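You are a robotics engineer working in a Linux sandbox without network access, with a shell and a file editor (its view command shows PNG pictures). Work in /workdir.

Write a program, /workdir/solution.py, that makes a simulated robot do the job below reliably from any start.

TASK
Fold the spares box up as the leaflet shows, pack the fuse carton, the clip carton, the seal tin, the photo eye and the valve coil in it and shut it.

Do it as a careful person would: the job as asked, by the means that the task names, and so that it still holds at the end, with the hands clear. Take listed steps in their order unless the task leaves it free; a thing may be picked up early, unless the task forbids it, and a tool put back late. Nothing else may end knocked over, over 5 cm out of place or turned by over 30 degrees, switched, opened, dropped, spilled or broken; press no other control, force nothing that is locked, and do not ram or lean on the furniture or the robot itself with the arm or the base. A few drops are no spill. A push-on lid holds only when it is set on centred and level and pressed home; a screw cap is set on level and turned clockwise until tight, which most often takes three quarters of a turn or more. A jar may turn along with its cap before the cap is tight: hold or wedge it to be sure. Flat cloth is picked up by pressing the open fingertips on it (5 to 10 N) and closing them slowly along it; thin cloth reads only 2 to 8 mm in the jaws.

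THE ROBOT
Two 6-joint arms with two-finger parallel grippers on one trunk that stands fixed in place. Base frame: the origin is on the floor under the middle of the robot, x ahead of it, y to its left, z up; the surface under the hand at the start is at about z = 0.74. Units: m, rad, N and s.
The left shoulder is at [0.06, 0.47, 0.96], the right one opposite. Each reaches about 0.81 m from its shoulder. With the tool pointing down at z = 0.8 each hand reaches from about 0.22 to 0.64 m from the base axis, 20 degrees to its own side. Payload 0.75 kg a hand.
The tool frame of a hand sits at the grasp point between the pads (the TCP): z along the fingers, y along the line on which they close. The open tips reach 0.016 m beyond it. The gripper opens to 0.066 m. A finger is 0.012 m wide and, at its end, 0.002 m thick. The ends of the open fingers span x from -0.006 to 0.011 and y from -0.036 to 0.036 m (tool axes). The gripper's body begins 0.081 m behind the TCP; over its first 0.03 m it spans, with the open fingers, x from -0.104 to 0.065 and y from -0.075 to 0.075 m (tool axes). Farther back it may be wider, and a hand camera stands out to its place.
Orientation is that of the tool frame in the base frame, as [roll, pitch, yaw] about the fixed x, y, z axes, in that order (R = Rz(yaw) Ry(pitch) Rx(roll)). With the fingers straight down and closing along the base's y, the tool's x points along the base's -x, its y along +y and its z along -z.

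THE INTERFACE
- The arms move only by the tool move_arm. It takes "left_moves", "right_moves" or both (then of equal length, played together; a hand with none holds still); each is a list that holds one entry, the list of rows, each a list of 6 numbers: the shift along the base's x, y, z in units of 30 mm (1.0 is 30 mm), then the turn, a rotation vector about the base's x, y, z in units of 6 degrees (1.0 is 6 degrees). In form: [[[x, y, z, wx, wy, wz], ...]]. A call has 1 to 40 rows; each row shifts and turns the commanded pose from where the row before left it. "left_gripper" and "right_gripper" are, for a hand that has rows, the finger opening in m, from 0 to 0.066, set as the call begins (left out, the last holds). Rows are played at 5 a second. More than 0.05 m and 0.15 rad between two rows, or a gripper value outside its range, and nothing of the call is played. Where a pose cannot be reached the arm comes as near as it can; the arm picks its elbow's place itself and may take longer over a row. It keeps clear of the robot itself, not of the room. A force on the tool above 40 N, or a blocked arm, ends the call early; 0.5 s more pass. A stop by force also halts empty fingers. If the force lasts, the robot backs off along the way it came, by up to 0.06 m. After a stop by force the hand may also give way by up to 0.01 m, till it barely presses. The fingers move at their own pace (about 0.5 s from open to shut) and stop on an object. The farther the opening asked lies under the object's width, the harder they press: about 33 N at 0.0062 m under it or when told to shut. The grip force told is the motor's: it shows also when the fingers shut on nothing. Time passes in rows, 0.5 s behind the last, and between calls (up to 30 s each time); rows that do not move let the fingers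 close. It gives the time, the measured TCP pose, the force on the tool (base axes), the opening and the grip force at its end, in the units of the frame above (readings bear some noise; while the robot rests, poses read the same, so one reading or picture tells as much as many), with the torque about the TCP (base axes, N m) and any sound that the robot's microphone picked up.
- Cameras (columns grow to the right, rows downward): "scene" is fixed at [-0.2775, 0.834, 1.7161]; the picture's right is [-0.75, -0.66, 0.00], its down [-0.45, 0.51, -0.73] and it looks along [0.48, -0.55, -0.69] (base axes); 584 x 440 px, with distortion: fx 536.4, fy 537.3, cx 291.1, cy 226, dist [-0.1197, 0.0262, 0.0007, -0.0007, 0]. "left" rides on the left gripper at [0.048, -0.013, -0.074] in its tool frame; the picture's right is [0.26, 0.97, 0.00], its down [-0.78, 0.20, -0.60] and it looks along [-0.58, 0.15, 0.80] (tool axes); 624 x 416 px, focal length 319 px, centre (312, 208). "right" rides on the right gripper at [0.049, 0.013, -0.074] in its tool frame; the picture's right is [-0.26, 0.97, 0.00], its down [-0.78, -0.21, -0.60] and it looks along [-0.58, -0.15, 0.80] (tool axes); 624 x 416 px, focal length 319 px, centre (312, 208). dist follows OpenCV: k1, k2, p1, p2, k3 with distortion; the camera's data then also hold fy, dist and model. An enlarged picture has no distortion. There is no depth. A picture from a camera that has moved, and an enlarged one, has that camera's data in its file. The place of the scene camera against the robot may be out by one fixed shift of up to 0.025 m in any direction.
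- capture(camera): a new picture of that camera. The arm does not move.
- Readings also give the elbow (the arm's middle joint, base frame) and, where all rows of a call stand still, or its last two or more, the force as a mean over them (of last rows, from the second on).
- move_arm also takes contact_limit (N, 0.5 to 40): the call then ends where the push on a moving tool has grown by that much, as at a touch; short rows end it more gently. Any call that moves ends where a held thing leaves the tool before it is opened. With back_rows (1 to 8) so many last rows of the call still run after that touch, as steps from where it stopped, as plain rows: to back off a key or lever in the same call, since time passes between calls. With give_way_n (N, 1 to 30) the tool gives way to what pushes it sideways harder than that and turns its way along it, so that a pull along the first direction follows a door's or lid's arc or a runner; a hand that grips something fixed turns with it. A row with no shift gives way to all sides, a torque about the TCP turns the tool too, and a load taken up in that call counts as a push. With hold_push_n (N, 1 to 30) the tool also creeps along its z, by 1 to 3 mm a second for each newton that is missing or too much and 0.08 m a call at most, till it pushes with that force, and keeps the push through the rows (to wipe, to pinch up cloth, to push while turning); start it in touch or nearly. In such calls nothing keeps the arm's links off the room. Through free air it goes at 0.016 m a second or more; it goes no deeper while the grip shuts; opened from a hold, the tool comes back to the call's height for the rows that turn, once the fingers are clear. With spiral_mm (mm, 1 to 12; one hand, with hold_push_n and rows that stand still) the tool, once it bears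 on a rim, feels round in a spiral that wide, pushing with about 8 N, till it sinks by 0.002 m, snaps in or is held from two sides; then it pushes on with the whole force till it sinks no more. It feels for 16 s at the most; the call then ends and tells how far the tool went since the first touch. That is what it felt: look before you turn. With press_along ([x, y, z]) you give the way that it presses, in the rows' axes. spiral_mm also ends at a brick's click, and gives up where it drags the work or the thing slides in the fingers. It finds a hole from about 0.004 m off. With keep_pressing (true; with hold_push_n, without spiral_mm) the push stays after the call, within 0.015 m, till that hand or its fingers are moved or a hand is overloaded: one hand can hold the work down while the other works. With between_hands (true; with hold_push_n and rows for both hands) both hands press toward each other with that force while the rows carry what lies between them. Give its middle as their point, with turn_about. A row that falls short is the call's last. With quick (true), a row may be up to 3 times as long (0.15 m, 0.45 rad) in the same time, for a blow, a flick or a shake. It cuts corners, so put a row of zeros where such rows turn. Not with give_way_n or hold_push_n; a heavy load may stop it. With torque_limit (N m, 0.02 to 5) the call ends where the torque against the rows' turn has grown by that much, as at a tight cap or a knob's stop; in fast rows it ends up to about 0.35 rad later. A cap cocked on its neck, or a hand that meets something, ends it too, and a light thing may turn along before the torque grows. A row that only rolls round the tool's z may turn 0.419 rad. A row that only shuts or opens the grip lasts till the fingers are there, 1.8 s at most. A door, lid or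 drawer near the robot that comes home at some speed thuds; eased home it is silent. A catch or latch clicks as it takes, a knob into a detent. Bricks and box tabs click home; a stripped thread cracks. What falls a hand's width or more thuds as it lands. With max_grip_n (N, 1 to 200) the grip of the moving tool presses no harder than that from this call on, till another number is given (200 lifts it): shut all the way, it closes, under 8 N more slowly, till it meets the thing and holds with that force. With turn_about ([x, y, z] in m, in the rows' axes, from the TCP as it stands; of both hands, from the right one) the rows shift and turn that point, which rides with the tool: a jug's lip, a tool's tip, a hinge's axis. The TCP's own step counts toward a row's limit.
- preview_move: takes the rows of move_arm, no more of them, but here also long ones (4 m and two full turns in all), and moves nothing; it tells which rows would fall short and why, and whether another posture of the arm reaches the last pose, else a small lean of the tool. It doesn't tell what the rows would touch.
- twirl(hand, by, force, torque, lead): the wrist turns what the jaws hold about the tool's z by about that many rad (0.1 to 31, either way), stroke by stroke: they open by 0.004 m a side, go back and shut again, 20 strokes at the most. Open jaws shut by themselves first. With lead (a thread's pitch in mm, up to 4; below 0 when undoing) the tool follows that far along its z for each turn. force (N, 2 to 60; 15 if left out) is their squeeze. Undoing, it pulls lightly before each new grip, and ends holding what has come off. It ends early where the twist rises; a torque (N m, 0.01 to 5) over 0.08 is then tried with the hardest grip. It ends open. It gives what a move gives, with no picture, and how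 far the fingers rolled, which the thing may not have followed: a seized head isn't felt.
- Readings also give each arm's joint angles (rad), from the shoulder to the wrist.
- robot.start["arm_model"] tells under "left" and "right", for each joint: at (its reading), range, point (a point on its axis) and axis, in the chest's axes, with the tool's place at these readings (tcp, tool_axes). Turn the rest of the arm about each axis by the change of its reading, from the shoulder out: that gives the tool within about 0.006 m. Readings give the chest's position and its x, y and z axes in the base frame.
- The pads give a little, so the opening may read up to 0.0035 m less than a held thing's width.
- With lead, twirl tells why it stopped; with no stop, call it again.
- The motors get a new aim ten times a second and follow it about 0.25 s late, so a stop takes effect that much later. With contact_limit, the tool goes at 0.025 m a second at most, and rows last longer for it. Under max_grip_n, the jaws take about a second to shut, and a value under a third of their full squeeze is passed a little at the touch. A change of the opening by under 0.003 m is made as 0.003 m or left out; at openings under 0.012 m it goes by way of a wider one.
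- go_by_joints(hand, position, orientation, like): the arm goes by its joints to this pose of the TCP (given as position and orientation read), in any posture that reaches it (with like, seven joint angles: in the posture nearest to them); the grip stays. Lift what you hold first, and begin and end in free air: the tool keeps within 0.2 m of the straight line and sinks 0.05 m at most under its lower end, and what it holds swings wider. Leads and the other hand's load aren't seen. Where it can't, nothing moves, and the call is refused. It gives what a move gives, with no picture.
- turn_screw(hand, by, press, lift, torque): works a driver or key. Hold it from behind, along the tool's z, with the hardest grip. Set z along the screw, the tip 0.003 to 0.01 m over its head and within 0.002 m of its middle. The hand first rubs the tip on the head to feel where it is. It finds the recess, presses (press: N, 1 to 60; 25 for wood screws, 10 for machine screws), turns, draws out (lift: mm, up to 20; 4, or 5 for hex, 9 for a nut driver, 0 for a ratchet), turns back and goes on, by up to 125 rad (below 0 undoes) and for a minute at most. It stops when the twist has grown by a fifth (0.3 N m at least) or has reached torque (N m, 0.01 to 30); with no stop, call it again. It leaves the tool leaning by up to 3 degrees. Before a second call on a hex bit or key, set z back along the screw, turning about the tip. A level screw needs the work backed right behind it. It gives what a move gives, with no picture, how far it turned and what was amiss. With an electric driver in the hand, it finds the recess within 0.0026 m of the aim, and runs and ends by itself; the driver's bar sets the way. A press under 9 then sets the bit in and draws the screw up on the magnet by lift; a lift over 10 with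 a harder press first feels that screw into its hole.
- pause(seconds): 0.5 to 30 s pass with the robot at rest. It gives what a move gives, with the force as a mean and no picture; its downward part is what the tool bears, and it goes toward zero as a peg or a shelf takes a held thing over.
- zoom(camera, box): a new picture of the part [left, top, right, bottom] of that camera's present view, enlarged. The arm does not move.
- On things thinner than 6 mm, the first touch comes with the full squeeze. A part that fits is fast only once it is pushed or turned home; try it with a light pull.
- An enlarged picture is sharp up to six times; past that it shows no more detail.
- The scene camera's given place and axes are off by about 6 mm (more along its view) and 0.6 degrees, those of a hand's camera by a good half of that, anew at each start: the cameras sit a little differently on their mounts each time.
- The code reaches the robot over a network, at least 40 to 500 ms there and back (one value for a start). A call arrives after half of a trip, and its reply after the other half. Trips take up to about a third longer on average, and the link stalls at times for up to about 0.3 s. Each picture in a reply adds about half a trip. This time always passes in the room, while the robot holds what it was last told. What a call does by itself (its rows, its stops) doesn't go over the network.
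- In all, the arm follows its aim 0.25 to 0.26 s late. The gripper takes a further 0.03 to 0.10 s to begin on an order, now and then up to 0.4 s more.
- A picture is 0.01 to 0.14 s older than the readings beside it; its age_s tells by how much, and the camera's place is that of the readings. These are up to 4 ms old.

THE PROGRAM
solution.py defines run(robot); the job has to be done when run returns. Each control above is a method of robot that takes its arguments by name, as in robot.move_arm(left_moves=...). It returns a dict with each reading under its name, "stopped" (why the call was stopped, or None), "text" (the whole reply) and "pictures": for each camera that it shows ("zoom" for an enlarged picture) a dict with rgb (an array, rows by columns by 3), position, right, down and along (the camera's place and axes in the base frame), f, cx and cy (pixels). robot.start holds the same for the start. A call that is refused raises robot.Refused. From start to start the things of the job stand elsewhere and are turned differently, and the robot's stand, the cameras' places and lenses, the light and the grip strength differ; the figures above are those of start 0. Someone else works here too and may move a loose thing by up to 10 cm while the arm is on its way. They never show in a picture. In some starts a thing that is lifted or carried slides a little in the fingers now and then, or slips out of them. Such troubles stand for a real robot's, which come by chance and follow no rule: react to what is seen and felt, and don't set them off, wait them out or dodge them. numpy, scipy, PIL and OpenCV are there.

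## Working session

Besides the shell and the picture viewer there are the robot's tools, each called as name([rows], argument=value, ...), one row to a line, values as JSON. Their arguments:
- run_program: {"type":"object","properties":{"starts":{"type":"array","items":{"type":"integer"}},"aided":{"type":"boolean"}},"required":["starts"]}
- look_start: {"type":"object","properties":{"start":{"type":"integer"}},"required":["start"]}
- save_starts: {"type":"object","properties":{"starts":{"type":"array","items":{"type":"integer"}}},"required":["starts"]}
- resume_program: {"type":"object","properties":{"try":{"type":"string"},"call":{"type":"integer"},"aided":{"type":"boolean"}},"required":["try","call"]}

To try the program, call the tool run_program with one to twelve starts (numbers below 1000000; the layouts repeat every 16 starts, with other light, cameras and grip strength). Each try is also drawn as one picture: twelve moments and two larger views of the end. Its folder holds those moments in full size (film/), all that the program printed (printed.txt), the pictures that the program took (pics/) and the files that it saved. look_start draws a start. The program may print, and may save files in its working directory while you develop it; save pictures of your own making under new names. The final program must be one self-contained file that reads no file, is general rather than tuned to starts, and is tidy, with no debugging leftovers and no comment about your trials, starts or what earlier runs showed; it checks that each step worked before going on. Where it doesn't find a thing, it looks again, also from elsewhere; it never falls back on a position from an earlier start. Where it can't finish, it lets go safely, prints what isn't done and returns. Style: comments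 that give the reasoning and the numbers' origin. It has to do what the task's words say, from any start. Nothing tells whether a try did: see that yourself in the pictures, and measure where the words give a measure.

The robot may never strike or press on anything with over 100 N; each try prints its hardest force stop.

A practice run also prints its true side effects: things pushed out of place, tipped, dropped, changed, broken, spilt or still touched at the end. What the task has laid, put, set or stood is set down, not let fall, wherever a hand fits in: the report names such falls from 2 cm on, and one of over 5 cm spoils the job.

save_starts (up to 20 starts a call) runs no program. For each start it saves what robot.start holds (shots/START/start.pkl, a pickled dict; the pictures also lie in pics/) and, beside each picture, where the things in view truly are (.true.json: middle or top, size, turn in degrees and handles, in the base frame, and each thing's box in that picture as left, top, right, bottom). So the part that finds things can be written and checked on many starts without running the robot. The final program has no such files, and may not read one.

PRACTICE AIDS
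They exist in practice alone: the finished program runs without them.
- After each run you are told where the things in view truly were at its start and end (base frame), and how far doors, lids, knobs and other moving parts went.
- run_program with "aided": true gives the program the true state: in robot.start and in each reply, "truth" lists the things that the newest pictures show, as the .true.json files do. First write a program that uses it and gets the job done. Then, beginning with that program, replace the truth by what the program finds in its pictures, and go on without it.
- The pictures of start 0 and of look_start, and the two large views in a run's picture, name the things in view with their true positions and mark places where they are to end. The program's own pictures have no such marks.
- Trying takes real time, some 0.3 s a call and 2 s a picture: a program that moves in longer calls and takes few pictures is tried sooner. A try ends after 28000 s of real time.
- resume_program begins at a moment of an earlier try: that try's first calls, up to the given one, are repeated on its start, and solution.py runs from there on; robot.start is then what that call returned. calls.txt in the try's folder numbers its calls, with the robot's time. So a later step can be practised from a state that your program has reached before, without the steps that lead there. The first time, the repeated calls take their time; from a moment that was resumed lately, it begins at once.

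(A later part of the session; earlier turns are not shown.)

```bash
cd /workdir; cat lib/arm.py lib/kin.py lib/boxm.py lib/calib.py lib/coll.py lib/fit0.py
```

```text
from lib.boxm import *
def step(v): return pose(rotv(v[3:]),v[:3])
def between(A,B,t): return pose(rotv(t*logr(B[:3,:3]@A[:3,:3].T))@A[:3,:3],A[:3,3]+t*(B[:3,3]-A[:3,3]))
class Fail(Exception): pass
BAND=np.array([0.0028,0.0125,0.0075,0.004,0.0055,0.003])
STIFF=np.array([62,285,240,90,125,10.])
TIP=np.array([0.003,0,0.016])
class Arm:
    load=np.zeros(6); touch=TIP
    def __init__(s,start,name):
        s.name=name; s.side=1 if name=='left' else -1
        s.chain=Chain(start,name); s.q=read_q(start,name); s.aim=s.q.copy()
        s.cmd=pose(tool([0,0,-1],[0,1,0]),start[name+'_position']); s.qc=s.chain.ik(s.cmd,s.q)[0]
        s.bias=s.qc-s.q; s.way=np.zeros(6); s.band=BAND.copy()
        s.cal=np.zeros(18); s.width=start[name+'_gripper_width']
        s.mount=inv(read_pose(start,name))@cam_pose(start['pictures'][name])
    def fk(s,q=None,cal=None):
        cal=s.cal if cal is None else cal
        return s.stand(cal)@s.chain.fk((s.q if q is None else q)+cal[:6])
    def stand(s,cal):
        c=s.chain.pt[1]; R=rotv(cal[9:12]); return pose(R,c-R@c+cal[6:9])
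    def cam(s,q=None,cal=None):
        cal=s.cal if cal is None else cal
        return s.fk(q,cal)@s.mount@step(cal[12:])
    def ik(s,T,seed=None):
        q,ok=s.chain.ik(inv(s.stand(s.cal))@T,(s.aim if seed is None else seed)+s.cal[:6])
        return q-s.cal[:6] if ok else None
    def carry(s,q,p):
        """the first three joints alone bring the TCP to p"""
        q=q.copy()
        for _ in range(6):
            J=s.chain.jac(q+s.cal[:6])[1][:3,:3]; q[:3]+=np.linalg.solve(J.T@J+1e-4*np.eye(3),J.T@(p-s.fk(q)[:3,3]))
        return q
    def strain(s,q,f):
        T,J=s.chain.jac(q); r=T[:3,:3]@s.touch
        return J.T@np.r_[f,np.cross(r,f)]/STIFF
    def solve(s,T):
        """closed-form style seed: elbow up, wrist bent down"""
        c=s.chain; w=T[:3,3]-0.2*T[:3,2]; d=w-c.pt[1]; r=np.linalg.norm(d)
        if r>0.6: return None
        q=np.array([-s.side*np.arctan2(d[1],d[0]),0.4,1.4,0,1.0,0]); 
        F=s.fk(q); q[5]=np.clip(-s.side*np.arctan2(F[:3,1]@T[:3,0]*-1+F[:3,0]@T[:3,1]*1,F[:3,0]@T[:3,0]+F[:3,1]@T[:3,1])*-1,-2.9,2.9)
        best=None
        for q6 in (q[5],-q[5],0):
            q[5]=q6; a=s.ik(T,q)
            if a is not None and abs(a[3])<1.6: return a
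            best=a if best is None else best
        return best
class Rig:
    def __init__(s,robot):
        s.robot=robot; s.L=Arm(robot.start,'left'); s.R=Arm(robot.start,'right'); s.arms=[s.L,s.R]; s.last=robot.start
    def play(s,paths,grip=None,learn=True,takeup=True,push=None,**kw):
        """paths: {arm: list of joint readings to pass, one per row}; push: {arm: force or list of forces at the tip}"""
        n=max(len(p) for p in paths.values()); rows={}; q0={}
        for a,path in paths.items():
            path=list(path)+[path[-1]]*(n-len(path)); q0[a]=a.q.copy(); out=[]
            F=np.atleast_2d((push or {}).get(a,np.zeros(3))); load=a.load; free=a.qc-load
            at=a.aim.copy() if load.any() else a.q.copy()
            for k,q in enumerate(path):
                far=np.abs(q-at)>0.0011; way=np.where(far,np.sign(q-at),a.way)
                if k==0 and takeup: out.append(np.where(far,at+a.bias+way*a.band,free)+load)
                a.way=way; at=np.where(far,q,at); f=F[min(k,len(F)-1)]
                load=a.strain(q,f) if f.any() else np.zeros(6)
                free=np.where(far,q+a.bias+way*a.band,free); out.append(free+load)
            a.load=load; a.qc=free+load; a.aim=np.array(path[-1]); rows[a]=[]
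            for qc in out:
                T=a.chain.fk(qc)
                m=int(max(np.linalg.norm(T[:3,3]-a.cmd[:3,3])/0.048,np.linalg.norm(logr(T[:3,:3]@a.cmd[:3,:3].T))/0.145))+1
                rows[a].append((row(a.cmd,T),m)); a.cmd=T
        flat={a:[] for a in rows}
        for k in range(len(next(iter(rows.values())))):
            m=max(rows[a][k][1] for a in rows)
            for a in rows: flat[a]+=[[float(x/m) for x in rows[a][k][0]]]*m
        n=len(next(iter(flat.values())))
        for k in range(0,n,40):
            args={a.name+'_moves':[flat[a][k:k+40]] for a in flat}
            for a,w in (grip or {}).items(): args[a.name+'_gripper']=float(w)
            r=s.note(s.robot.move_arm(**args,**kw))
            if r['stopped']:
                print('STOPPED',r['stopped'])
                for a in paths: s.resync(a)
                for a in s.arms:
                    if a not in paths:
                        T=a.cmd; a.cmd=a.chain.fk(a.q); r2=s.note(s.robot.move_arm(**{a.name+'_moves':[[[float(x/3) for x in row(a.cmd,T)]]*3]})); a.cmd=T
                if 'left the tool' in r['stopped']:
                    k=min(range(len(path)),key=lambda k:sum(np.abs(p[min(k,len(p)-1)]-a.q).sum() for a,p in paths.items()))
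                    return s.play({a:p[min(k,len(p)-1):] for a,p in paths.items()},grip,learn,False,**kw)
                return r
        for a in paths:
            if learn and not a.load.any():
                lag=a.qc-a.q; moved=(a.q-q0[a])*a.way>0.001
                a.bias=np.where(moved,a.bias+0.7*(lag-a.way*a.band-a.bias),np.clip(a.bias,lag-a.band,lag+a.band))
        return r
    def resync(s,a):
        a.qc=a.q.copy(); a.cmd=a.chain.fk(a.qc); a.aim=a.q.copy(); a.way[:]=0; a.load=np.zeros(6)
    def note(s,r):
        s.last=r
        for a in s.arms:
            if a.name+'_joint angles' in r: a.q=read_q(r,a.name); a.width=r[a.name+'_gripper_width']
        return r
    def swing(s,goals,grip=None,pace=0.09):
        n=max(int(np.abs(q-a.aim).max()/pace)+1 for a,q in goals.items())
        t=np.arange(1,n+2)/(n+1); t=t+0.5*(t*t*(3-2*t)-t)
        return s.play({a:[a.aim+(q-a.aim)*u for u in t] for a,q in goals.items()},grip,takeup=False)
    def track(s,a,poses,q=None):
        q=a.aim if q is None else q; out=[]
        for T in poses:
            q=a.ik(T,q)
            if q is None: raise Fail('%s arm cannot reach %s'%(a.name,T[:3,3].round(3)))
            out.append(q)
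        return out
    def line(s,a,T,pace=0.015,turn=0.1):
        A=a.fk(a.aim); n=int(max(np.linalg.norm(T[:3,3]-A[:3,3])/pace,np.linalg.norm(logr(T[:3,:3]@A[:3,:3].T))/turn))+1
        return s.track(a,[between(A,T,(k+1)/n) for k in range(n)])
    def go(s,goals,pace=0.015,grip=None,tol=None,learn=True,**kw):
        r=s.play({a:s.line(a,T,pace) for a,T in goals.items()},grip,learn,**kw)
        if tol: r=s.settle(list(goals),tol) or r
        return r
    def miss(s,a): return a.fk()[:3,3]-a.fk(a.aim)[:3,3]
    def settle(s,arms,tol=0.0015,tries=3):
        r=None
        for _ in range(tries):
            off=[a for a in arms if np.linalg.norm(s.miss(a))>tol]
            if not off: break
            r=s.play({a:[a.aim] for a in off},takeup=False)
        return r
    def pause(s,t): return s.note(s.robot.pause(seconds=t))
    def picture(s,a):
        r=s.robot.capture(camera=a.name); p=dict(r['pictures'][a.name]); p['q']=a.q.copy(); p['arm']=a; s.truth=r.get('truth'); return p
import numpy as np
from scipy.spatial.transform import Rotation as Rot
JOINTS=[0,1,3,4,5,6]
def rotv(v):
    v=np.asarray(v,float); a=np.sqrt(v@v)
    if a<1e-12: return np.eye(3)
    x,y,z=v/a; K=np.array([[0,-z,y],[z,0,-x],[-y,x,0]])
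    return np.eye(3)+np.sin(a)*K+(1-np.cos(a))*K@K
def logr(R): return Rot.from_matrix(R).as_rotvec()
def unit(v): v=np.asarray(v,float); return v/np.linalg.norm(v)
def pose(R,p):
    T=np.eye(4);T[:3,:3]=R;T[:3,3]=p;return T
def inv(T): return pose(T[:3,:3].T,-T[:3,:3].T@T[:3,3])
def apply(T,X): return np.asarray(X)@T[:3,:3].T+T[:3,3]
def read_pose(r,h): return pose(Rot.from_euler('xyz',r[h+'_orientation']).as_matrix(),r[h+'_position'])
def read_q(r,h): return np.array(r[h+'_joint angles'])[JOINTS]
class Chain:
    def __init__(s,start,h):
        m=start['arm_model'][h]; c=np.array([0,0,start['chest position'][2]])
        s.at=np.array(m['at'])[JOINTS]; s.lim=np.array(m['range'])[JOINTS]
        s.pt=np.array(m['point'])[JOINTS]+c; ax=np.array(m['axis'])[JOINTS]; s.ax=ax/np.linalg.norm(ax,axis=1)[:,None]
        s.T0=pose(Rot.from_matrix(np.array(m['tool_axes']).T).as_matrix(),np.array(m['tcp'])+c)
    def fk(s,q,full=False):
        R=np.eye(3);p=np.zeros(3);P=[];A=[]
        for j in range(6):
            P.append(R@s.pt[j]+p);A.append(R@s.ax[j])
            Rj=rotv(s.ax[j]*(q[j]-s.at[j])); p=p+R@(s.pt[j]-Rj@s.pt[j]); R=R@Rj
        T=pose(R,p)@s.T0
        return (T,np.array(P),np.array(A)) if full else T
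    def jac(s,q):
        T,P,A=s.fk(q,True); return T,np.vstack([np.cross(A,T[:3,3]-P).T,A.T])
    def ik(s,T,q,it=40):
        q=np.array(q,float)
        for _ in range(it):
            F,J=s.jac(q); e=np.r_[T[:3,3]-F[:3,3],logr(T[:3,:3]@F[:3,:3].T)]
            if np.abs(e).max()<2e-5: return q,True
            d=np.linalg.solve(J.T@J+1e-5*np.eye(6),J.T@e); d*=min(1,0.4/np.abs(d).max())
            q=np.clip(q+d,s.lim[:,0],s.lim[:,1])
        return q,False
def tool(z,y):
    z=unit(z); y=np.asarray(y,float); y=unit(y-(y@z)*z); return np.stack([np.cross(y,z),y,z],1)
def row(A,B): return list(np.r_[(B[:3,3]-A[:3,3])/0.03,np.degrees(logr(B[:3,:3]@A[:3,:3].T))/6])
import numpy as np, cv2
from lib.kin import *
TABLE=0.74; HALF_T=0.0015
def _mm(p): return np.array(p,float)/1000
def _sym(half): return half+[(-x,y) for x,y in half[::-1]]
# name: (parent, point on hinge, hinge axis, outline)
PANELS={
 'base':(None,(0,0),(1,0),_sym([(96.4,-81.6),(96.4,81.6)])),
 'front':('base',(0,-81.6),(-1,0),_sym([(98,-134.7),(98,-81.6)])),
 'top':('front',(0,-134.7),(-1,0),_sym([(94.2,-141.5),(94.2,-134.7)])),
 'inner':('top',(0,-141.5),(-1,0),_sym([(36,-192.8),(37.5,-195.8),(69.5,-195.8),(71,-192.8),(91.3,-192.8),(94.2,-141.5)])),
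 'back':('base',(0,81.6),(1,0),_sym([(96.6,81.6),(96.6,134.5)])),
 'lid':('back',(0,134.5),(1,0),_sym([(92,134.5),(92,287.6)])),
 'flap':('lid',(0,287.6),(1,0),_sym([(87,287.6),(75.6,332)])),
}
for _s,_n in((1,'R'),(-1,'L')):
    _f=lambda P:[(_s*x,y) for x,y in P][::_s]
    PANELS['side'+_n]=('base',(_s*96.4,0),(0,-_s),_f([(96.4,-78.2),(150,-78.2),(150,78.2),(96.4,78.2)]))
    PANELS['fear'+_n]=('side'+_n,(0,-78.2),(-1,0),_f([(99.5,-138.2),(138,-138.2),(148,-118),(148,-78.2),(99.5,-78.2)]))
    PANELS['bear'+_n]=('side'+_n,(0,78.2),(1,0),_f([(99.5,78.2),(148,78.2),(148,118),(138,138.2),(99.5,138.2)]))
    PANELS['wing'+_n]=('lid',(_s*92,0),(0,-_s),_f([(92,139),(96,140.5),(110,147),(125,165),(137,189.7),(137,263),(92,279.5)]))
HINGES=[n for n in PANELS if n!='base']
def panel_frames(ang):
    F={'base':np.eye(4)}
    for n in HINGES:
        par,pt,ax,_=PANELS[n]; p=np.r_[_mm(pt),HALF_T]; R=rotv(np.r_[ax,0]*np.radians(ang.get(n,0)))
        F[n]=F[par]@pose(R,p-R@p)
    return F
def box_pose(x,y,yaw,z=TABLE): return pose(rotv([0,0,yaw]),[x,y,z])
def cam_pose(p): return pose(Rot.from_matrix(np.stack([p['right'],p['down'],p['along']],1)).as_matrix(),p['position'])
def project(p,Xc):
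    x=Xc[...,0]/Xc[...,2];y=Xc[...,1]/Xc[...,2]
    if 'dist' in p:
        k1,k2,p1,p2,k3=p['dist'];r=np.minimum(x*x+y*y,1.5);g=1+r*(k1+r*(k2+r*k3))
        x,y=x*g+2*p1*x*y+p2*(r+2*x*x),y*g+p1*(r+2*y*y)+2*p2*x*y
    return np.stack([p['f']*x+p['cx']-0.5,p.get('fy',p['f'])*y+p['cy']-0.5],-1)
def draw(p,Tcb,ang={},col=(0,255,0),im=None,S=1):
    im=cv2.resize(p['rgb'],None,fx=S,fy=S,interpolation=cv2.INTER_CUBIC) if im is None else im
    F=panel_frames(ang)
    for n,(_,_,_,o) in PANELS.items():
        X=apply(Tcb@F[n],np.c_[_mm(o),np.full(len(o),2*HALF_T)])
        for a,b in zip(X,np.roll(X,-1,0)):
            L=a+(b-a)*np.linspace(0,1,12)[:,None]; L=L[L[:,2]>0.02]
            if len(L)>1: cv2.polylines(im,[np.round(((project(p,L)+.5)*S-.5)*8).astype(np.int32)],False,col,1,cv2.LINE_AA,3)
    return im
def sheet(ims,cols,fn,scale=1):
    h=max(i.shape[0] for i in ims);w=max(i.shape[1] for i in ims)
    W=np.zeros((h*-(-len(ims)//cols),w*cols,3),np.uint8)
    for k,i in enumerate(ims): W[k//cols*h:k//cols*h+i.shape[0],k%cols*w:k%cols*w+i.shape[1]]=i
    if scale!=1: W=cv2.resize(W,None,fx=scale,fy=scale,interpolation=cv2.INTER_AREA)
    cv2.imwrite(fn,W[...,::-1])
from lib.fit0 import *
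from lib.arm import *
from scipy.optimize import least_squares
PRIOR=np.r_[[0.012,0.012,0.012,0.05,0.05,0.012],[0.007]*3,[0.008]*3,[0.003]*3,[0.007]*3]
def view_candidates(a,B,rng,n=120):
    out=[]
    for _ in range(4000):
        look=apply(B,[rng.uniform(-0.09,0.09),rng.uniform(-0.14,0.26),0])
        az=np.arctan2(look[1]-a.side*0.47,look[0]-0.06)+rng.uniform(-1.5,1.5); t=rng.uniform(0,0.75); ya=rng.uniform(-np.pi,np.pi)
        R=tool([np.sin(t)*np.cos(az),np.sin(t)*np.sin(az),-np.cos(t)],[np.cos(ya),np.sin(ya),0]); C=pose(R,[0,0,0])@a.mount
        if C[2,2]>-0.65: continue
        p=look-C[:3,2]*rng.uniform(0.22,0.34)-C[:3,3]; T=pose(R,p)
        if p[2]<0.84 or not 0.27<p[0]<B[0,3]+0.05: continue
        q=a.solve(T)
        if q is None or q[2]<0.55 or q[4]<0.35 or abs(q[5])>2.4 or abs(q[3])>1.3: continue
        out.append(q)
        if len(out)==n: break
    return out
def cal_jac(a,q,f):
    T=f(q,a.cal); J=[]
    for k in range(18):
        D=inv(T)@f(q,a.cal+np.eye(18)[k]*1e-5); J.append(np.r_[D[:3,3],logr(D[:3,:3])]/1e-5)
    return np.array(J).T
def choose_views(a,B,n):
    cand=view_candidates(a,B,np.random.default_rng(0),70)
    Js=[cal_jac(a,q,a.cam)/np.array([0.0015]*3+[0.004]*3)[:,None] for q in cand]
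    H=np.diag(PRIOR**-2.); pick=[]
    for _ in range(n):
        k=max((k for k in range(len(cand)) if k not in pick),key=lambda k:np.linalg.slogdet(H+Js[k].T@Js[k])[1]); pick.append(k); H=H+Js[k].T@Js[k]
    return sorted([cand[k] for k in pick],key=lambda q:q[5])
def bundle(rig,views,b,b0):
    def res(x):
        r=[x[:18]/PRIOR,x[18:36]/PRIOR,(x[36:]-b0)/[0.012,0.012,0.03]]; B=box_pose(*x[36:])
        for v in views:
            a=v['arm']; D=inv(B@inv(v['Tcb']))@a.cam(v['q'],x[:18] if a is rig.L else x[18:36])
            r.append(v['W']@np.r_[D[:3,3],logr(D[:3,:3])])
        return np.concatenate(r)
    x=least_squares(res,np.r_[rig.L.cal,rig.R.cal,b],loss='soft_l1',f_scale=2,x_scale=np.r_[PRIOR,PRIOR,0.01,0.01,0.03]).x
    rig.L.cal,rig.R.cal=x[:18],x[18:36]
    return x[36:],np.linalg.norm(res(x)[39:].reshape(-1,6),axis=1)
def measure_view(p,B):
    a=p['arm']; Tcb,i=fit_cam(p,inv(a.cam(p['q']))@B)
    f=lambda v:((project(p,apply(inv(step(v))@Tcb,i['X']))-i['uv'])*i['n']).sum(1)
    good=np.abs(i['r'])<0.7
    if good.sum()<35 or good.mean()<0.7: return None
    J=np.stack([(f(np.eye(6)[k]*1e-5)-f(np.zeros(6)))/1e-5 for k in range(6)],1)[good]
    cov=np.linalg.inv(J.T@J*8/len(J)/0.25**2+1e-3*np.eye(6))+np.diag([0.0005]*3+[0.0015]*3)**2
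    return dict(arm=a,q=p['q'],Tcb=Tcb,W=np.linalg.cholesky(np.linalg.inv(cov)).T,n=good.sum())
def park_q(a): return a.solve(pose(tool([0,0,-1],[0,1,0]),[0.34,0.42*a.side,0.98]))
def calibrate(rig,b0,n=8):
    b=np.array(b0); views=[]
    rig.swing({a:park_q(a) for a in rig.arms},{a:0.0 for a in rig.arms})
    for a in rig.arms:
        for q in choose_views(a,box_pose(*b),n):
            rig.swing({a:q},pace=0.12); rig.play({a:[q]},takeup=False)
            v=measure_view(rig.picture(a),box_pose(*b))
            if v: views.append(v); b,e=bundle(rig,views,b,b0)
        rig.swing({a:park_q(a)},pace=0.12)
    print('calib',len(views),[v['n'] for v in views],e.round(1)); print(b.round(4)); print((rig.L.cal*1000).round(1)); print((rig.R.cal*1000).round(1))
    return b
from lib.arm import *
def block(lo,hi): return [(-np.eye(3)[k],-lo[k]) for k in range(3)]+[(np.eye(3)[k],hi[k]) for k in range(3)]
def finger(sg,w):
    P=block([-28,-99,-78],[28,99,16])
    for n,p in (([0,-1,-0.105],[0,w/2,16]),([0,1,0.51],[0,w/2+1.5,16]),([0,1,0],[0,w/2+26,0]),([1,0,0.33],[8,0,16]),([-1,0,0.42],[-2,0,16])):
        n=unit(n); P.append((n*[1,sg,1],n@p))
    return P
BODY={'rail':block([-30,-75,-111],[30,75,-76]),'cam':block([30,-32,-105],[65,32,-66]),'block':block([-110,-28,-140],[-30,28,-90]),'motor':block([-35,-38,-225],[35,38,-100])}
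def hand_gaps(T,w,X):
    """clearance (mm) of points X from each part of a hand at T with opening w (m)"""
    P=apply(inv(T),X)*1000; out={}
    for k,planes in {**BODY,'f+':finger(1,w*1000),'f-':finger(-1,w*1000)}.items():
        out[k]=(P@np.array([n for n,_ in planes]).T-np.array([d for _,d in planes])).max(1)
    return out
def hand_points(T,w):
    P=[]
    for k,b in BODY.items():
        g=[np.linspace(-b[i][1],b[i+3][1],4) for i in range(3)]; P+=list(np.stack(np.meshgrid(*g),-1).reshape(-1,3))
    for sg in (1,-1):
        for z in np.linspace(16,-75,8):
            d=16-z
            P+=[[x,sg*(w*500+y),z] for x in (max(-28,-2-.42*d),min(28,8+.33*d)) for y in (.105*d,min(26,1.5+.51*d))]
    return apply(T,np.array(P)/1000)
def _fill(o,step=6):
    o=np.array(o,float); P=[a+(b-a)*t for a,b in zip(o,np.roll(o,-1,0)) for t in np.arange(0,1,step/2/np.linalg.norm(b-a))]
    lo,hi=o.min(0),o.max(0)
    P+=[(x,y) for x in np.arange(lo[0],hi[0],step) for y in np.arange(lo[1],hi[1],step) if cv2.pointPolygonTest(o.astype(np.float32),(x,y),False)>0]
    return np.c_[np.array(P),np.full(len(P),1.5)]/1000
FILL={n:_fill(v[3]) for n,v in PANELS.items()}
def box_gaps(T,w,B,ang):
    F=panel_frames(ang); out={}
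    for n,X in FILL.items():
        g=hand_gaps(T,w,apply(B@F[n],X)); k=min(g,key=lambda k:g[k].min()); out[n]=(round(g[k].min()-1.5,1),k)
    return out
from lib.boxm import *
from scipy.ndimage import map_coordinates
def _samples(step=0.005):
    P=[];N=[];names=[]
    polys={n:_mm(v[3]) for n,v in PANELS.items()}
    for n,o in polys.items():
        for a,b in zip(o,np.roll(o,-1,0)):
            L=np.linalg.norm(b-a)
            if L<0.008: continue
            k=max(1,int((L-0.004)/step)); t=(0.002+(np.arange(k)+.5)/k*(L-0.004))/L; nn=np.array([(b-a)[1],-(b-a)[0]])/L
            for p in a+(b-a)*t[:,None]:
                if any(cv2.pointPolygonTest((q*1000).astype(np.float32),tuple((p+nn*d)*1000),False)>=0 for m,q in polys.items() for d in (0.001,0.005)): continue
                P.append(p);N.append(nn)
    return np.array(P),np.array(N)
from lib.boxm import _mm
SP,SN=_samples()
def feats(p):
    im=cv2.GaussianBlur(p['rgb'].astype(np.float32),(0,0),0.7)
    return im[...,0]-im[...,2],im.mean(2),(im[...,0]-im[...,2])/(im.sum(2)+20)
def match(p,F,Tcb,rng):
    c=inv(Tcb)[:3,3]; z=np.where(((c[:2]-SP)*SN).sum(1)>0,0.0,0.003)
    X=np.c_[SP,z]; Xc=apply(Tcb,X); uv=project(p,Xc)
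    t=project(p,apply(Tcb,X+np.c_[-SN[:,1],SN[:,0],0*z]*1e-3))-uv; n=np.c_[t[:,1],-t[:,0]]; n/=np.linalg.norm(n,axis=1)[:,None]
    o=project(p,apply(Tcb,X+np.c_[SN,0*z]*1e-3))-uv; n*=np.sign((n*o).sum(1))[:,None]
    H,W=F[0].shape; ok=(Xc[:,2]>0.03)&(uv[:,0]>3)&(uv[:,1]>3)&(uv[:,0]<W-4)&(uv[:,1]<H-4)
    X,uv,n=X[ok],uv[ok],n[ok]
    s=np.arange(-rng-6,rng+6.1,1.0); G=uv[:,None]+n[:,None]*s[None,:,None]
    rb,lum,ch=[map_coordinates(f,[G[...,1],G[...,0]],order=1,mode='nearest') for f in F]
    card=ch>0.12; ref=np.median(lum[card]) if card.any() else 100
    card&=lum>0.35*ref; tab=(ch<0.06)&(lum>0.5*ref)
    K=len(s); idx=np.arange(6,K-6)
    good=card[:,idx-4]&card[:,idx-6]&tab[:,idx+4]&tab[:,idx+6]
    g=(rb[:,idx-1]-rb[:,idx+1])*good; b=np.argmax(g*(1-0.3*np.abs(s[idx])/rng),1); i=np.arange(len(b)); val=g[i,b]>6
    k=idx[b]; hi=ch[i,k-4];lo=ch[i,k+4]
    w=np.stack([np.clip((ch[i,k+d]-lo)/(hi-lo+1e-6),0,1) for d in range(-3,4)],1).sum(1)
    off=s[k]-3.5+w
    return X[val],(uv+n*off[:,None])[val],n[val],ok.sum()
def step(v): return pose(rotv(v[3:]),v[:3])
def fit_cam(p,Tcb,prior=(0.015,0.06)):
    from scipy.optimize import least_squares
    F=feats(p); v=np.zeros(6)
    for rng,sc in [(40,8),(25,4),(12,2),(6,1),(4,0.7)]:
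        X,uv,n,tot=match(p,F,step(v)@Tcb,rng)
        f=lambda v:np.r_[((project(p,apply(step(v)@Tcb,X))-uv)*n).sum(1)/sc,v[:3]/prior[0],v[3:]/prior[1]]
        R=least_squares(f,v,loss='cauchy'); v=R.x
    r=f(v)[:-6]*sc; cov=np.linalg.inv(R.jac.T@R.jac)
    return step(v)@Tcb,dict(X=X,uv=uv,n=n,r=r,tot=tot,sd=np.sqrt(np.diag(cov)))
```

resume_program(try="047_start2", call=381, aided=true)

```text
start 2: the program ran to its end; ended at 954 s after 108 calls; force stops 0; side effects: none; picture: runs/053_start2/film.png
truly, at the start (base frame, m): spares box middle [0.397, -0.009, 0.741], turned 2.0 degrees; fuse carton middle [0.383, -0.287, 0.75], turned -97.0 degrees; spares box inside top [0.397, -0.008, 0.743], turned 2.0 degrees; clip carton middle [0.562, 0.375, 0.75], turned 79.0 degrees; seal tin middle [0.538, -0.311, 0.749], turned -177.0 degrees; photo eye middle [0.584, -0.224, 0.75], turned 178.0 degrees; valve coil middle [0.451, 0.382, 0.751], turned 46.0 degrees; spares box left front ear middle [0.279, -0.122, 0.741], turned to -0.0 degrees (shut 90.0, open 0.0); spares box wall top middle [0.403, -0.147, 0.741], turned to -0.0 degrees (shut 90.0, open 0.0); spares box front wall middle [0.402, -0.117, 0.741], turned to -0.0 degrees (shut 90.0, open 0.0); spares box inner wall middle [0.404, -0.177, 0.741], turned to -0.0 degrees (shut 90.0, open 0.0); spares box left back ear middle [0.27, 0.093, 0.741], turned to 0.0 degrees (shut 90.0, open 0.0); spares box left side middle [0.274, -0.014, 0.741], turned to 0.0 degrees (shut 90.0, open 0.0); spares box back wall middle [0.393, 0.099, 0.741], turned to -0.0 degrees (shut 90.0, open 0.0); spares box left lid wing middle [0.276, 0.2, 0.741], turned to 0.0 degrees (shut 90.0, open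 0.0); spares box lid middle [0.388, 0.202, 0.741], turned to 0.0 degrees (shut 90.0, open 0.0)
truly, at the end (base frame, m): spares box middle [0.413, -0.351, 0.741], turned 0.0 degrees; fuse carton middle [0.385, -0.465, 0.75], turned -90.0 degrees; spares box inside top [0.413, -0.349, 0.743], turned 0.0 degrees; clip carton middle [0.562, 0.375, 0.75], turned 79.0 degrees; seal tin middle [0.539, -0.312, 0.749], turned -176.0 degrees; photo eye middle [0.584, -0.224, 0.75], turned 178.0 degrees; valve coil middle [0.453, 0.384, 0.751], turned 43.0 degrees; spares box wall top middle [0.413, -0.43, 0.795], turned to 80.6 degrees (shut 90.0, open 0.0); spares box left side middle [0.317, -0.352, 0.768], turned to 90.1 degrees (shut 90.0, open 0.0); spares box inner wall middle [0.413, -0.426, 0.77], turned to 98.5 degrees (shut 90.0, open 0.0); spares box front wall middle [0.413, -0.433, 0.768], turned to 89.5 degrees (shut 90.0, open 0.0); spares box left back ear middle [0.346, -0.273, 0.768], turned to 90.0 degrees (shut 90.0, open 0.0); spares box right front ear middle [0.48, -0.429, 0.768], turned to 89.6 degrees (shut 90.0, open 0.0); spares box left lid wing middle [0.32, -0.184, 0.841], turned to 90.4 degrees (shut 90.0, open 0.0); spares box right side middle [0.509, -0.351, 0.768], turned to 90.2 degrees (shut 90.0, open 0.0); spares box back wall middle [0.413, -0.247, 0.755], turned to 31.3 degrees (shut 90.0, open 0.0)
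truly, parts that move: spares box left front ear turns from 90 (shut) to 0 (open) degrees: -0 at the start, -0 to 89.6 on the way, 89.6 at the end; spares box wall top turns from 90 (shut) to 0 (open) degrees: -0 at the start, -0 to 80.6 on the way, 80.6 at the end; spares box front wall turns from 90 (shut) to 0 (open) degrees: -0 at the start, -0 to 89.5 on the way, 89.5 at the end; spares box inner wall turns from 90 (shut) to 0 (open) degrees: -0 at the start, -0 to 99.2 on the way, 98.5 at the end; spares box left back ear turns from 90 (shut) to 0 (open) degrees: 0 at the start, 0 to 90.3 on the way, 90 at the end; spares box left side turns from 90 (shut) to 0 (open) degrees: 0 at the start, 0 to 90.5 on the way, 90.1 at the end; spares box back wall turns from 90 (shut) to 0 (open) degrees: -0 at the start, -0.1 to 90.5 on the way, 31.3 at the end; spares box left lid wing turns from 90 (shut) to 0 (open) degrees: 0 at the start, 0 to 97.6 on the way, 90.4 at the end
0/26 [-3, -1, 16] B=(406, -88, 742, 9, 0)
  holder margin 4 [-41. 157.   4.] [ 0.53 39.44 20.05]
turn [57, 57, 57, 57, 56, 56, 55, 55] l [0, 324, 26, 0, 274, 4] w54/13 [-8, 12, 27] flap=35 B=(407, -89, 742, 9, 0)
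over l [0, 267, 26, -1, 208, 55] w66/0 [-4, 7, 2] flap=133 B=(406, -89, 742, 8, 0)
eased l [-1, 303, 28, -1, 243, 56] w66/0 [4, -4, -2] flap=80
  holder margin 22 [2. 0. 3.] [ 0.49 46.46 -5.56]
slid r [-3, -1, 3] w0/26 [-2, -6, 17] flap=79 B=(403, -4, 741, 8, 0)
side held r [-95, -29, 33] w2/33 [2, 2, 16] B=(403, -7, 742, 8, 0)
wing held l [-78, 224, 22, -90, 224, 22] w11/0 [-1, 2, 1] B=(403, -7, 742, 7, 0)
lifted l [-90, 132, 120, -94, 132, 120] w4/17 [-3, 12, 4] back=40 lid=24 wingL=95 B=(402, -7, 741, 8, 0)
down l [-96, 182, 87, -99, 182, 88] w3/13 [6, -4, 0] back=16 lid=21 wingL=90 B=(400, -5, 742, 9, 0)
off l [-74, 184, 131, -104, 186, 132] w30/0 0 back=13 lid=9
under l [-1, 304, 38] w0/24 [-5, 0, 2] 
back up l [1, 67, 172] w0/24 [-4, 4, 0] back=76 lid=29 B=(401, -5, 742, 9, 0)
CKPT 053_start2 up call 452 t 873.3
slid down l [6, 67, 97] w0/24 [1, 1, 3] back=90 lid=23
lid l [3, 96, 52, 3, 57, 96] w59/1 [1, 0, 4] lid=31 B=(401, -7, 741, 8, 0)
lid l [4, 93, 44, 4, 50, 93] w65/0 [-4, 4, 5] lid=40 B=(402, -7, 741, 8, 0)
let go r [-83, -112, 128, -113, -112, 128] w30/0 [3, 4, -4] top=81 inner=98 back=47 lid=17 flap=78 B=(417, -104, 742, 10, 0)
lid l [0, 88, 38, 0, 43, 84] w65/0 [4, -4, -4] back=43 B=(418, -127, 741, 10, 0)
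lid l [0, 84, 38, 0, 37, 77] w61/0 [-4, 4, 3] back=41 B=(418, -143, 741, 9, 0)
CKPT 053_start2 half call 465 t None
before r [-2, -102, 115] w0/26 [-5, -1, 1] B=(418, -144, 741, 9, 0)
flap r [0, -83, 95] w0/25 [0, 0, 2] 
flap r [-1, -77, 89] w0/26 [-3, -2, 2] 
flap r [0, -69, 89] w0/25 [-4, -2, 2] 
both r [-1, -73, 75] w0/26 [0, 0, 2] back=37 lid=16 flap=79 B=(410, -302, 741, 3, 0)
both r [1, -74, 63] w0/26 [-4, -1, 2] B=(410, -312, 741, 2, 0)
both r [-1, -73, 60] w0/26 [1, 0, 1] B=(411, -322, 741, 1, 0)
away r [-1, -104, 92] w0/26 [5, 1, -4] 
lid l [0, 80, 38, 0, 30, 60] w55/0 [-7, 11, 1] back=35 flap=80 B=(412, -337, 742, 0, 0)
lid l [-1, 80, 36, -2, 28, 55] w55/0 [-7, 11, 1] back=34 lid=15 B=(412, -353, 741, 0, 0)
press r [-5, -66, 46] w0/26 [1, -1, 4] back=32 lid=23 B=(412, -353, 752, 0, 7)
CKPT 053_start2 shut call 481 t 918.2
off l [-2, 109, 87, -2, 47, 108] w66/0 [9, -11, -2] back=31 lid=15 B=(413, -353, 745, 0, 3)
off r [1, -65, 111] w0/26 [-1, 0, -5] B=(413, -351, 741, 0, 0)
end l [-91, 802, 218, -92, 736, 217] w66/0 0
```

```bash
cd /workdir; for r in 050 051 052 053; do echo == $r; cat runs/${r}_start2/printed.txt | cut -c1-170; done; ls runs/052_start2 runs/052_start2/pics | head -40
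```

```text
== 050
wing held l [-80, 220, 25, -98, 220, 25] w17/0 [1, -1, 1] back=4
lifted l [-90, 131, 111, -94, 131, 112] w3/13 [-4, 8, 1] back=33 lid=32 wingL=89 B=(404, -25, 741, 8, 0)
down l [-92, 184, 83] w2/11 [6, -8, -4] front=89 back=19 lid=14 B=(403, -24, 742, 8, 0)
off l [-74, 186, 128, -104, 187, 128] w30/0 0 front=90 lid=13
under l [2, 278, 101] w0/23 [-5, 1, 2] B=(403, -24, 741, 8, 0)
CKPT 050_start2 under call 463 t 888.1
back up l [2, 27, 171] w0/23 [-6, 6, -1] back=10
lid l [3, 27, 173] w0/23 [8, -6, 0] 
lid l [-1, 6, 168] w0/23 [-4, 6, 1] 
lid l [0, -12, 152] w0/23 [-5, 6, 1] 
let go r [-84, -69, 74, -114, -69, 74] w30/0 [3, 4, -4] top=83 inner=96 B=(405, -26, 741, 9, 0)
lid l [1, -27, 133] w0/23 [-5, 6, 1] 
lid l [0, -40, 114] w0/23 [-4, 6, 2] 
lid l [0, -45, 99] w0/23 [-4, 5, 1] 
lid l [0, -49, 85] w0/23 [-4, 6, 2] 
lid l [1, -51, 70] w0/23 [-5, 6, 2] 
lid l [-1, -53, 57] w0/23 [-5, 6, 2] 
press l [-3, -46, 41] w0/23 [1, -1, 2] 
CKPT 050_start2 shut call 480 t 914.6
off l [-2, -56, 151] w0/23 [1, -1, -5] 
end l [-2, -49, 155] w0/0 0 
== 051
wing held l [-73, 217, 28, -96, 217, 28] w23/0 [1, -1, -4] back=4
lifted l [-90, 124, 118, -93, 124, 118] w3/14 [-5, 11, 1] back=39 lid=22 wingL=90 B=(404, -25, 741, 8, 0)
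down l [-89, 176, 87] w3/12 [6, -5, -1] lid=16
off l [-77, 174, 134, -107, 174, 135] w30/0 0 lid=8
under l [-2, 302, 39] w0/26 [-4, 0, 2] 
CKPT 051_start2 under call 463 t 889.7
back up l [3, 58, 177] w0/26 [-6, 6, -1] top=83 inner=96 lid=26 B=(405, -26, 741, 7, 0)
lid l [1, 27, 176] w0/25 [-5, 6, 0] lid=25
lid l [1, 6, 166] w0/26 [-5, 6, 0] lid=33
lid l [1, -11, 152] w0/26 [-4, 6, 1] lid=43
let go r [-83, -69, 75, -113, -69, 75] w30/0 [4, 4, -5] lid=42 B=(405, -30, 741, 7, 0)
lid l [0, -27, 134] w0/26 [-5, 6, 2] lid=52 B=(405, -31, 741, 7, 0)
lid l [5, -40, 121] w0/26 [-4, 7, 8] lid=59 flap=97 B=(411, -36, 745, 0, 2)
lid l [15, -42, 104] w0/26 [0, 7, 7] lid=76 flap=54 B=(418, -22, 759, -14, 11)
lid l [-4, -48, 79] w0/26 [-3, 8, 3] lid=81 flap=-4 B=(439, -23, 741, -23, 0)
lid l [-8, -54, 69] w0/25 [-4, 8, 4] lid=85 flap=-20 B=(441, -25, 741, -23, 0)
lid l [-8, -58, 61] w0/26 [-5, 6, 6] lid=88 flap=-3 B=(443, -28, 741, -23, 0)
press l [-7, -58, 59] w0/26 [-2, 0, 15] lid=89 flap=-28
CKPT 051_start2 shut call 480 t 917.0
off l [-3, -54, 144] w0/25 [-1, 0, -3] lid=66 wingR=94 flap=-8 B=(442, -28, 742, -22, 0)
end l [-13, -57, 148] w0/0 0 bearL=89 back=84 lid=65
== 052
back up l [2, 58, 176] w0/26 [-5, 5, 0] top=83 inner=96 back=78 lid=26 B=(405, -26, 741, 7, 0)
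lid l [2, 27, 176] w0/25 [-5, 6, 0] lid=25
lid l [1, 7, 166] w0/26 [-5, 6, 2] lid=32
lid l [1, -11, 152] w0/25 [-5, 6, 1] lid=42
let go r [-84, -115, 128, -114, -115, 128] w30/0 [4, 4, -3] back=90 lid=41 B=(405, -33, 741, 7, 0)
CKPT 052_start2 half call 471 t 902.1
lid l [0, -28, 134] w0/26 [-5, 5, 2] lid=50 B=(405, -36, 741, 7, 0)
lid l [-1, -41, 114] w0/26 [-6, 6, 2] lid=62
lid l [-1, -45, 104] w0/26 [-5, 7, 2] lid=67
lid l [0, -48, 92] w0/26 [-6, 7, 2] lid=73 B=(406, -37, 742, 8, 0)
lid l [0, -49, 81] w0/25 [-5, 5, 3] lid=78 B=(406, -37, 741, 8, 0)
lid l [1, -51, 68] w0/26 [-6, 7, 2] lid=85 B=(406, -37, 742, 8, 0)
lid l [1, -53, 58] w0/26 [-4, 5, 3] lid=90 B=(406, -37, 741, 8, 0)
press l [-1, -51, 51] w0/26 [0, 0, 6] lid=93 B=(405, -36, 741, 7, 0)
CKPT 052_start2 shut call 481 t 918.8
off l [-4, -56, 149] w0/26 [0, -1, -4] lid=59 B=(406, -39, 741, 7, 0)
end l [-16, 395, 224] w0/0 0 bearL=88 lid=49 flap=103 B=(419, 29, 741, 12, 0)
== 053
slid r [-15, 176, 5] w0/26 [-3, -1, 16] B=(406, -88, 742, 9, 0)
  holder margin 4 [-41. 157.   4.] [ 0.53 39.44 20.05]
turn [57, 57, 57, 57, 56, 56, 55, 55] l [0, 324, 26, 0, 274, 4] w54/13 [-8, 12, 27] flap=35 B=(407, -89, 742, 9, 0)
over l [0, 267, 26, -1, 208, 55] w66/0 [-4, 7, 2] flap=133 B=(406, -89, 742, 8, 0)
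eased l [-1, 303, 28, -1, 243, 56] w66/0 [4, -4, -2] flap=80
  holder margin 22 [2. 0. 3.] [ 0.49 46.46 -5.56]
slid r [-3, -1, 3] w0/26 [-2, -6, 17] flap=79 B=(403, -4, 741, 8, 0)
side held r [-95, -29, 33] w2/33 [2, 2, 16] B=(403, -7, 742, 8, 0)
wing held l [-78, 224, 22, -90, 224, 22] w11/0 [-1, 2, 1] B=(403, -7, 742, 7, 0)
lifted l [-90, 132, 120, -94, 132, 120] w4/17 [-3, 12, 4] back=40 lid=24 wingL=95 B=(402, -7, 741, 8, 0)
down l [-96, 182, 87, -99, 182, 88] w3/13 [6, -4, 0] back=16 lid=21 wingL=90 B=(400, -5, 742, 9, 0)
off l [-74, 184, 131, -104, 186, 132] w30/0 0 back=13 lid=9
under l [-1, 304, 38] w0/24 [-5, 0, 2] 
back up l [1, 67, 172] w0/24 [-4, 4, 0] back=76 lid=29 B=(401, -5, 742, 9, 0)
CKPT 053_start2 up call 452 t 873.3
slid down l [6, 67, 97] w0/24 [1, 1, 3] back=90 lid=23
lid l [3, 96, 52, 3, 57, 96] w59/1 [1, 0, 4] lid=31 B=(401, -7, 741, 8, 0)
lid l [4, 93, 44, 4, 50, 93] w65/0 [-4, 4, 5] lid=40 B=(402, -7, 741, 8, 0)
let go r [-83, -112, 128, -113, -112, 128] w30/0 [3, 4, -4] top=81 inner=98 back=47 lid=17 flap=78 B=(417, -104, 742, 10, 0)
lid l [0, 88, 38, 0, 43, 84] w65/0 [4, -4, -4] back=43 B=(418, -127, 741, 10, 0)
lid l [0, 84, 38, 0, 37, 77] w61/0 [-4, 4, 3] back=41 B=(418, -143, 741, 9, 0)
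CKPT 053_start2 half call 465 t None
before r [-2, -102, 115] w0/26 [-5, -1, 1] B=(418, -144, 741, 9, 0)
flap r [0, -83, 95] w0/25 [0, 0, 2] 
flap r [-1, -77, 89] w0/26 [-3, -2, 2] 
flap r [0, -69, 89] w0/25 [-4, -2, 2] 
both r [-1, -73, 75] w0/26 [0, 0, 2] back=37 lid=16 flap=79 B=(410, -302, 741, 3, 0)
both r [1, -74, 63] w0/26 [-4, -1, 2] B=(410, -312, 741, 2, 0)
both r [-1, -73, 60] w0/26 [1, 0, 1] B=(411, -322, 741, 1, 0)
away r [-1, -104, 92] w0/26 [5, 1, -4] 
lid l [0, 80, 38, 0, 30, 60] w55/0 [-7, 11, 1] back=35 flap=80 B=(412, -337, 742, 0, 0)
lid l [-1, 80, 36, -2, 28, 55] w55/0 [-7, 11, 1] back=34 lid=15 B=(412, -353, 741, 0, 0)
press r [-5, -66, 46] w0/26 [1, -1, 4] back=32 lid=23 B=(412, -353, 752, 0, 7)
CKPT 053_start2 shut call 481 t 918.2
off l [-2, 109, 87, -2, 47, 108] w66/0 [9, -11, -2] back=31 lid=15 B=(413, -353, 745, 0, 3)
off r [1, -65, 111] w0/26 [-1, 0, -5] B=(413, -351, 741, 0, 0)
end l [-91, 802, 218, -92, 736, 217] w66/0 0 
runs/052_start2:
calls.txt
film
film.png
half.ckpt
pics
printed.txt
shut.ckpt
solution.py

runs/052_start2/pics:
531_zoom.json
531_zoom.png
536_zoom.json
536_zoom.png
546_zoom.json
546_zoom.png
552_zoom.json
552_zoom.png
553_scene.json
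553_scene.png
```

```bash
cd /workdir; ls; ls runs | tail -60 | tr '\n' ' '; ls dev; cat dev/fake.py dev/show.py
```

```text
dev
lib
pics
runs
shots
solution.py
start0
002_start9 003_start10 004_start0 005_start11 005_start2 006_start2 007_start2 008_start2 009_start2 010_start2 011_start2 012_start2 013_start2 014_start2 015_start2 016_start2 017_start2 018_start2 019_start2 020_start2 021_start2 022_start2 023_start2 024_start2 025_start2 026_start2 027_start2 028_start2 029_start2 030_start2 031_start2 032_start2 033_start2 034_start2 035_start2 036_start2 037_start2 038_start0 038_start13 038_start4 038_start8 039_start2 040_start2 041_start2 042_start2 043_start2 044_start2 045_start2 046_start2 047_start2 048_start2 049_start2 050_start2 051_start2 052_start2 053_start2 cal11.pkl
cal2.pkl
fake.py
geom.py
p.sh
rect.py
show.py
start_poses.json
v1.py
v2.py
v3.py
v4.py
v5.py
v6.py
v7.py
v8.py
"""kinematic dry run of solution.py: python dev/fake.py [start]"""
import sys,os,runpy,time; sys.path.insert(0,'/workdir'); S=sys.argv[1] if len(sys.argv)>1 else '2'
os.makedirs('/tmp/fake_start'+S,exist_ok=True); os.chdir('/tmp/fake_start'+S)
from lib.dev import *
class Fake:
    Refused=ValueError
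    def __init__(s): s.start=pickle.load(open(f'/workdir/shots/{S}/start.pkl','rb')); s.t=0; s.n=0
    def adopt(s,rig): s.rig=rig; rig.last={k:v for k,v in rig.last.items() if k!='truth'}; s.w={a.name:a.width for a in rig.arms}
    def reply(s):
        r={'stopped':None,'text':'','clock':round(s.t,1),'pictures':s.start['pictures']}; s.n+=1
        for a in s.rig.arms:
            r[a.name+'_joint angles']=np.insert(a.aim,2,0); r[a.name+'_gripper_width']=s.w[a.name]
        return r
    def move_arm(s,**k):
        for a in s.rig.arms:
            if a.name+'_gripper' in k: s.w[a.name]=k[a.name+'_gripper']+(0.012 if k.get('max_grip_n',200)<20 else 0)
            if a.name+'_moves' in k:
                n=len(k[a.name+'_moves'][0]); r,b,ro=posture(a,a.fk(a.aim))
                if b<16 or r>0.585 or abs(a.aim[3])>1.5 or abs(a.aim[5])>3.0: print('  !! posture',a.name,np.round([r,b,ro],2),a.aim.round(2))
        L,R=s.rig.arms; g=gap(L.fk(L.aim),s.w['left'],hand_points(R.fk(R.aim),s.w['right']))
        if g<5: print('  !! hands %.0f'%g)
        s.t+=0.2*n+0.6; return s.reply()
    def pause(s,seconds): s.t+=seconds; return s.reply()
    def capture(s,**k): return s.reply()
    zoom=capture
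sys.tracebacklimit=-2; import traceback; sys.excepthook=lambda t,e,tb:print('Err',repr(e),[(f.name,f.lineno) for f in traceback.extract_tb(tb,99)[1:]])
t=time.time(); f=Fake(); runpy.run_path('/workdir/solution.py')['run'](f); print('sim %.0f s, %d calls, cpu %.1f s'%(f.t,f.n,time.time()-t))
import sys,glob; sys.path.insert(0,'/workdir')
from lib.boxm import *
# usage: show.py [run] [pattern] [cols] [scale] [slice]
a=sys.argv[1:]+[None]*5
run=sorted(glob.glob('/workdir/runs/%s*'%(a[0] if a[0] and a[0]!='-' else '')))[-1]
fs=sorted(glob.glob(run+'/'+(a[1] or 'pics/*zoom.png')))
if a[4]: fs=eval('fs[%s]'%a[4]) if ':' in a[4] else [fs[int(i)] for i in a[4].split(',')]
ims=[cv2.imread(f)[...,::-1].copy() for f in fs]
for f,i in zip(fs,ims):
    i[:]=(255*(i/255.)**0.8).astype(np.uint8); cv2.putText(i,f.split('/')[-1][:-4],(4,16),0,0.55,(255,0,255),2)
sheet(ims,int(a[2] or 3),'/tmp/a.png',float(a[3] or 0.8)); print(run,len(fs))
```

```bash
cd /workdir; python dev/show.py 052 'pics/*zoom.png' 2 0.9; cp /tmp/a.png /tmp/b.png; python - <<'E'
import pickle
s=pickle.load(open('shots/2/start.pkl','rb')); print([k for k in s]); 
import json,glob
for f in glob.glob('shots/2/**/*scene*.true.json',recursive=True):
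    for t in json.load(open(f)) if isinstance(json.load(open(f)),list) else json.load(open(f)).get('things',[]):
        print({k:v for k,v in t.items() if k not in('box',)})
E
```

```text
/workdir/runs/052_start2 4
['stopped', 'text', 'clock', 'left_position', 'left_orientation', 'left_force', 'left_torque', 'left_gripper_width', 'left_grip_force', 'left_joint angles', 'left_elbow', 'right_position', 'right_orientation', 'right_force', 'right_torque', 'right_gripper_width', 'right_grip_force', 'right_joint angles', 'right_elbow', 'chest position', 'chest axes', 'pictures', 'arm_model']
{'name': 'spares box', 'centre': [0.397, -0.009, 0.741], 'size': [0.193, 0.163, 0.003], 'yaw': 2.0, 'tilt': 0, 'foot_top_z': [0.74, 0.743]}
{'name': 'fuse carton', 'centre': [0.383, -0.287, 0.75], 'size': [0.056, 0.036, 0.02], 'yaw': -97.0, 'tilt': 0, 'foot_top_z': [0.74, 0.76]}
{'name': 'spares box inside', 'top': [0.397, -0.008, 0.743], 'size': [0.166, 0.126], 'yaw': 2.0}
{'name': 'clip carton', 'centre': [0.562, 0.375, 0.75], 'size': [0.06, 0.04, 0.02], 'yaw': 79.0, 'tilt': 0, 'foot_top_z': [0.74, 0.76]}
{'name': 'seal tin', 'centre': [0.538, -0.311, 0.749], 'size': [0.048, 0.048, 0.019], 'yaw': -177.0, 'tilt': 0, 'foot_top_z': [0.74, 0.759]}
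{'name': 'photo eye', 'centre': [0.584, -0.224, 0.75], 'size': [0.058, 0.03, 0.02], 'yaw': 178.0, 'tilt': 0, 'foot_top_z': [0.74, 0.76]}
{'name': 'valve coil', 'centre': [0.451, 0.382, 0.751], 'size': [0.047, 0.03, 0.022], 'yaw': 46.0, 'tilt': 0, 'foot_top_z': [0.74, 0.762]}
{'name': 'spares box left front ear', 'centre': [0.279, -0.122, 0.741], 'handles': [[0.29, -0.144, 0.741]], 'moves': 'turns', 'axis': [-1.0, -0.04, 0.0], 'pivot': [0.277, -0.093, 0.741], 'now': -0.0, 'shut_open': [90.0, 0.0]}
{'name': 'spares box wall top', 'centre': [0.403, -0.147, 0.741], 'moves': 'turns', 'axis': [-1.0, -0.04, 0.0], 'pivot': [0.403, -0.144, 0.741], 'now': -0.0, 'shut_open': [90.0, 0.0]}
{'name': 'spares box front wall', 'centre': [0.402, -0.117, 0.741], 'moves': 'turns', 'axis': [-1.0, -0.04, 0.0], 'pivot': [0.401, -0.091, 0.741], 'now': -0.0, 'shut_open': [90.0, 0.0]}
{'name': 'spares box inner wall', 'centre': [0.404, -0.177, 0.741], 'handles': [[0.405, -0.195, 0.741]], 'moves': 'turns', 'axis': [-1.0, -0.04, 0.0], 'pivot': [0.403, -0.151, 0.741], 'now': -0.0, 'shut_open': [90.0, 0.0]}
{'name': 'spares box left back ear', 'centre': [0.27, 0.093, 0.741], 'handles': [[0.279, 0.116, 0.741]], 'moves': 'turns', 'axis': [1.0, 0.04, 0.0], 'pivot': [0.27, 0.064, 0.741], 'now': 0.0, 'shut_open': [90.0, 0.0]}
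{'name': 'spares box left side', 'centre': [0.274, -0.014, 0.741], 'moves': 'turns', 'axis': [-0.04, 1.0, 0.0], 'pivot': [0.301, -0.013, 0.741], 'now': 0.0, 'shut_open': [90.0, 0.0]}
{'name': 'spares box back wall', 'centre': [0.393, 0.099, 0.741], 'moves': 'turns', 'axis': [1.0, 0.04, 0.0], 'pivot': [0.394, 0.072, 0.741], 'now': -0.0, 'shut_open': [90.0, 0.0]}
{'name': 'spares box left lid wing', 'centre': [0.276, 0.2, 0.741], 'handles': [[0.259, 0.212, 0.741]], 'moves': 'turns', 'axis': [-0.04, 1.0, 0.0], 'pivot': [0.296, 0.198, 0.741], 'now': 0.0, 'shut_open': [90.0, 0.0]}
{'name': 'spares box lid', 'centre': [0.388, 0.202, 0.741], 'moves': 'turns', 'axis': [1.0, 0.04, 0.0], 'pivot': [0.391, 0.125, 0.741], 'now': 0.0, 'shut_open': [90.0, 0.0]}
```

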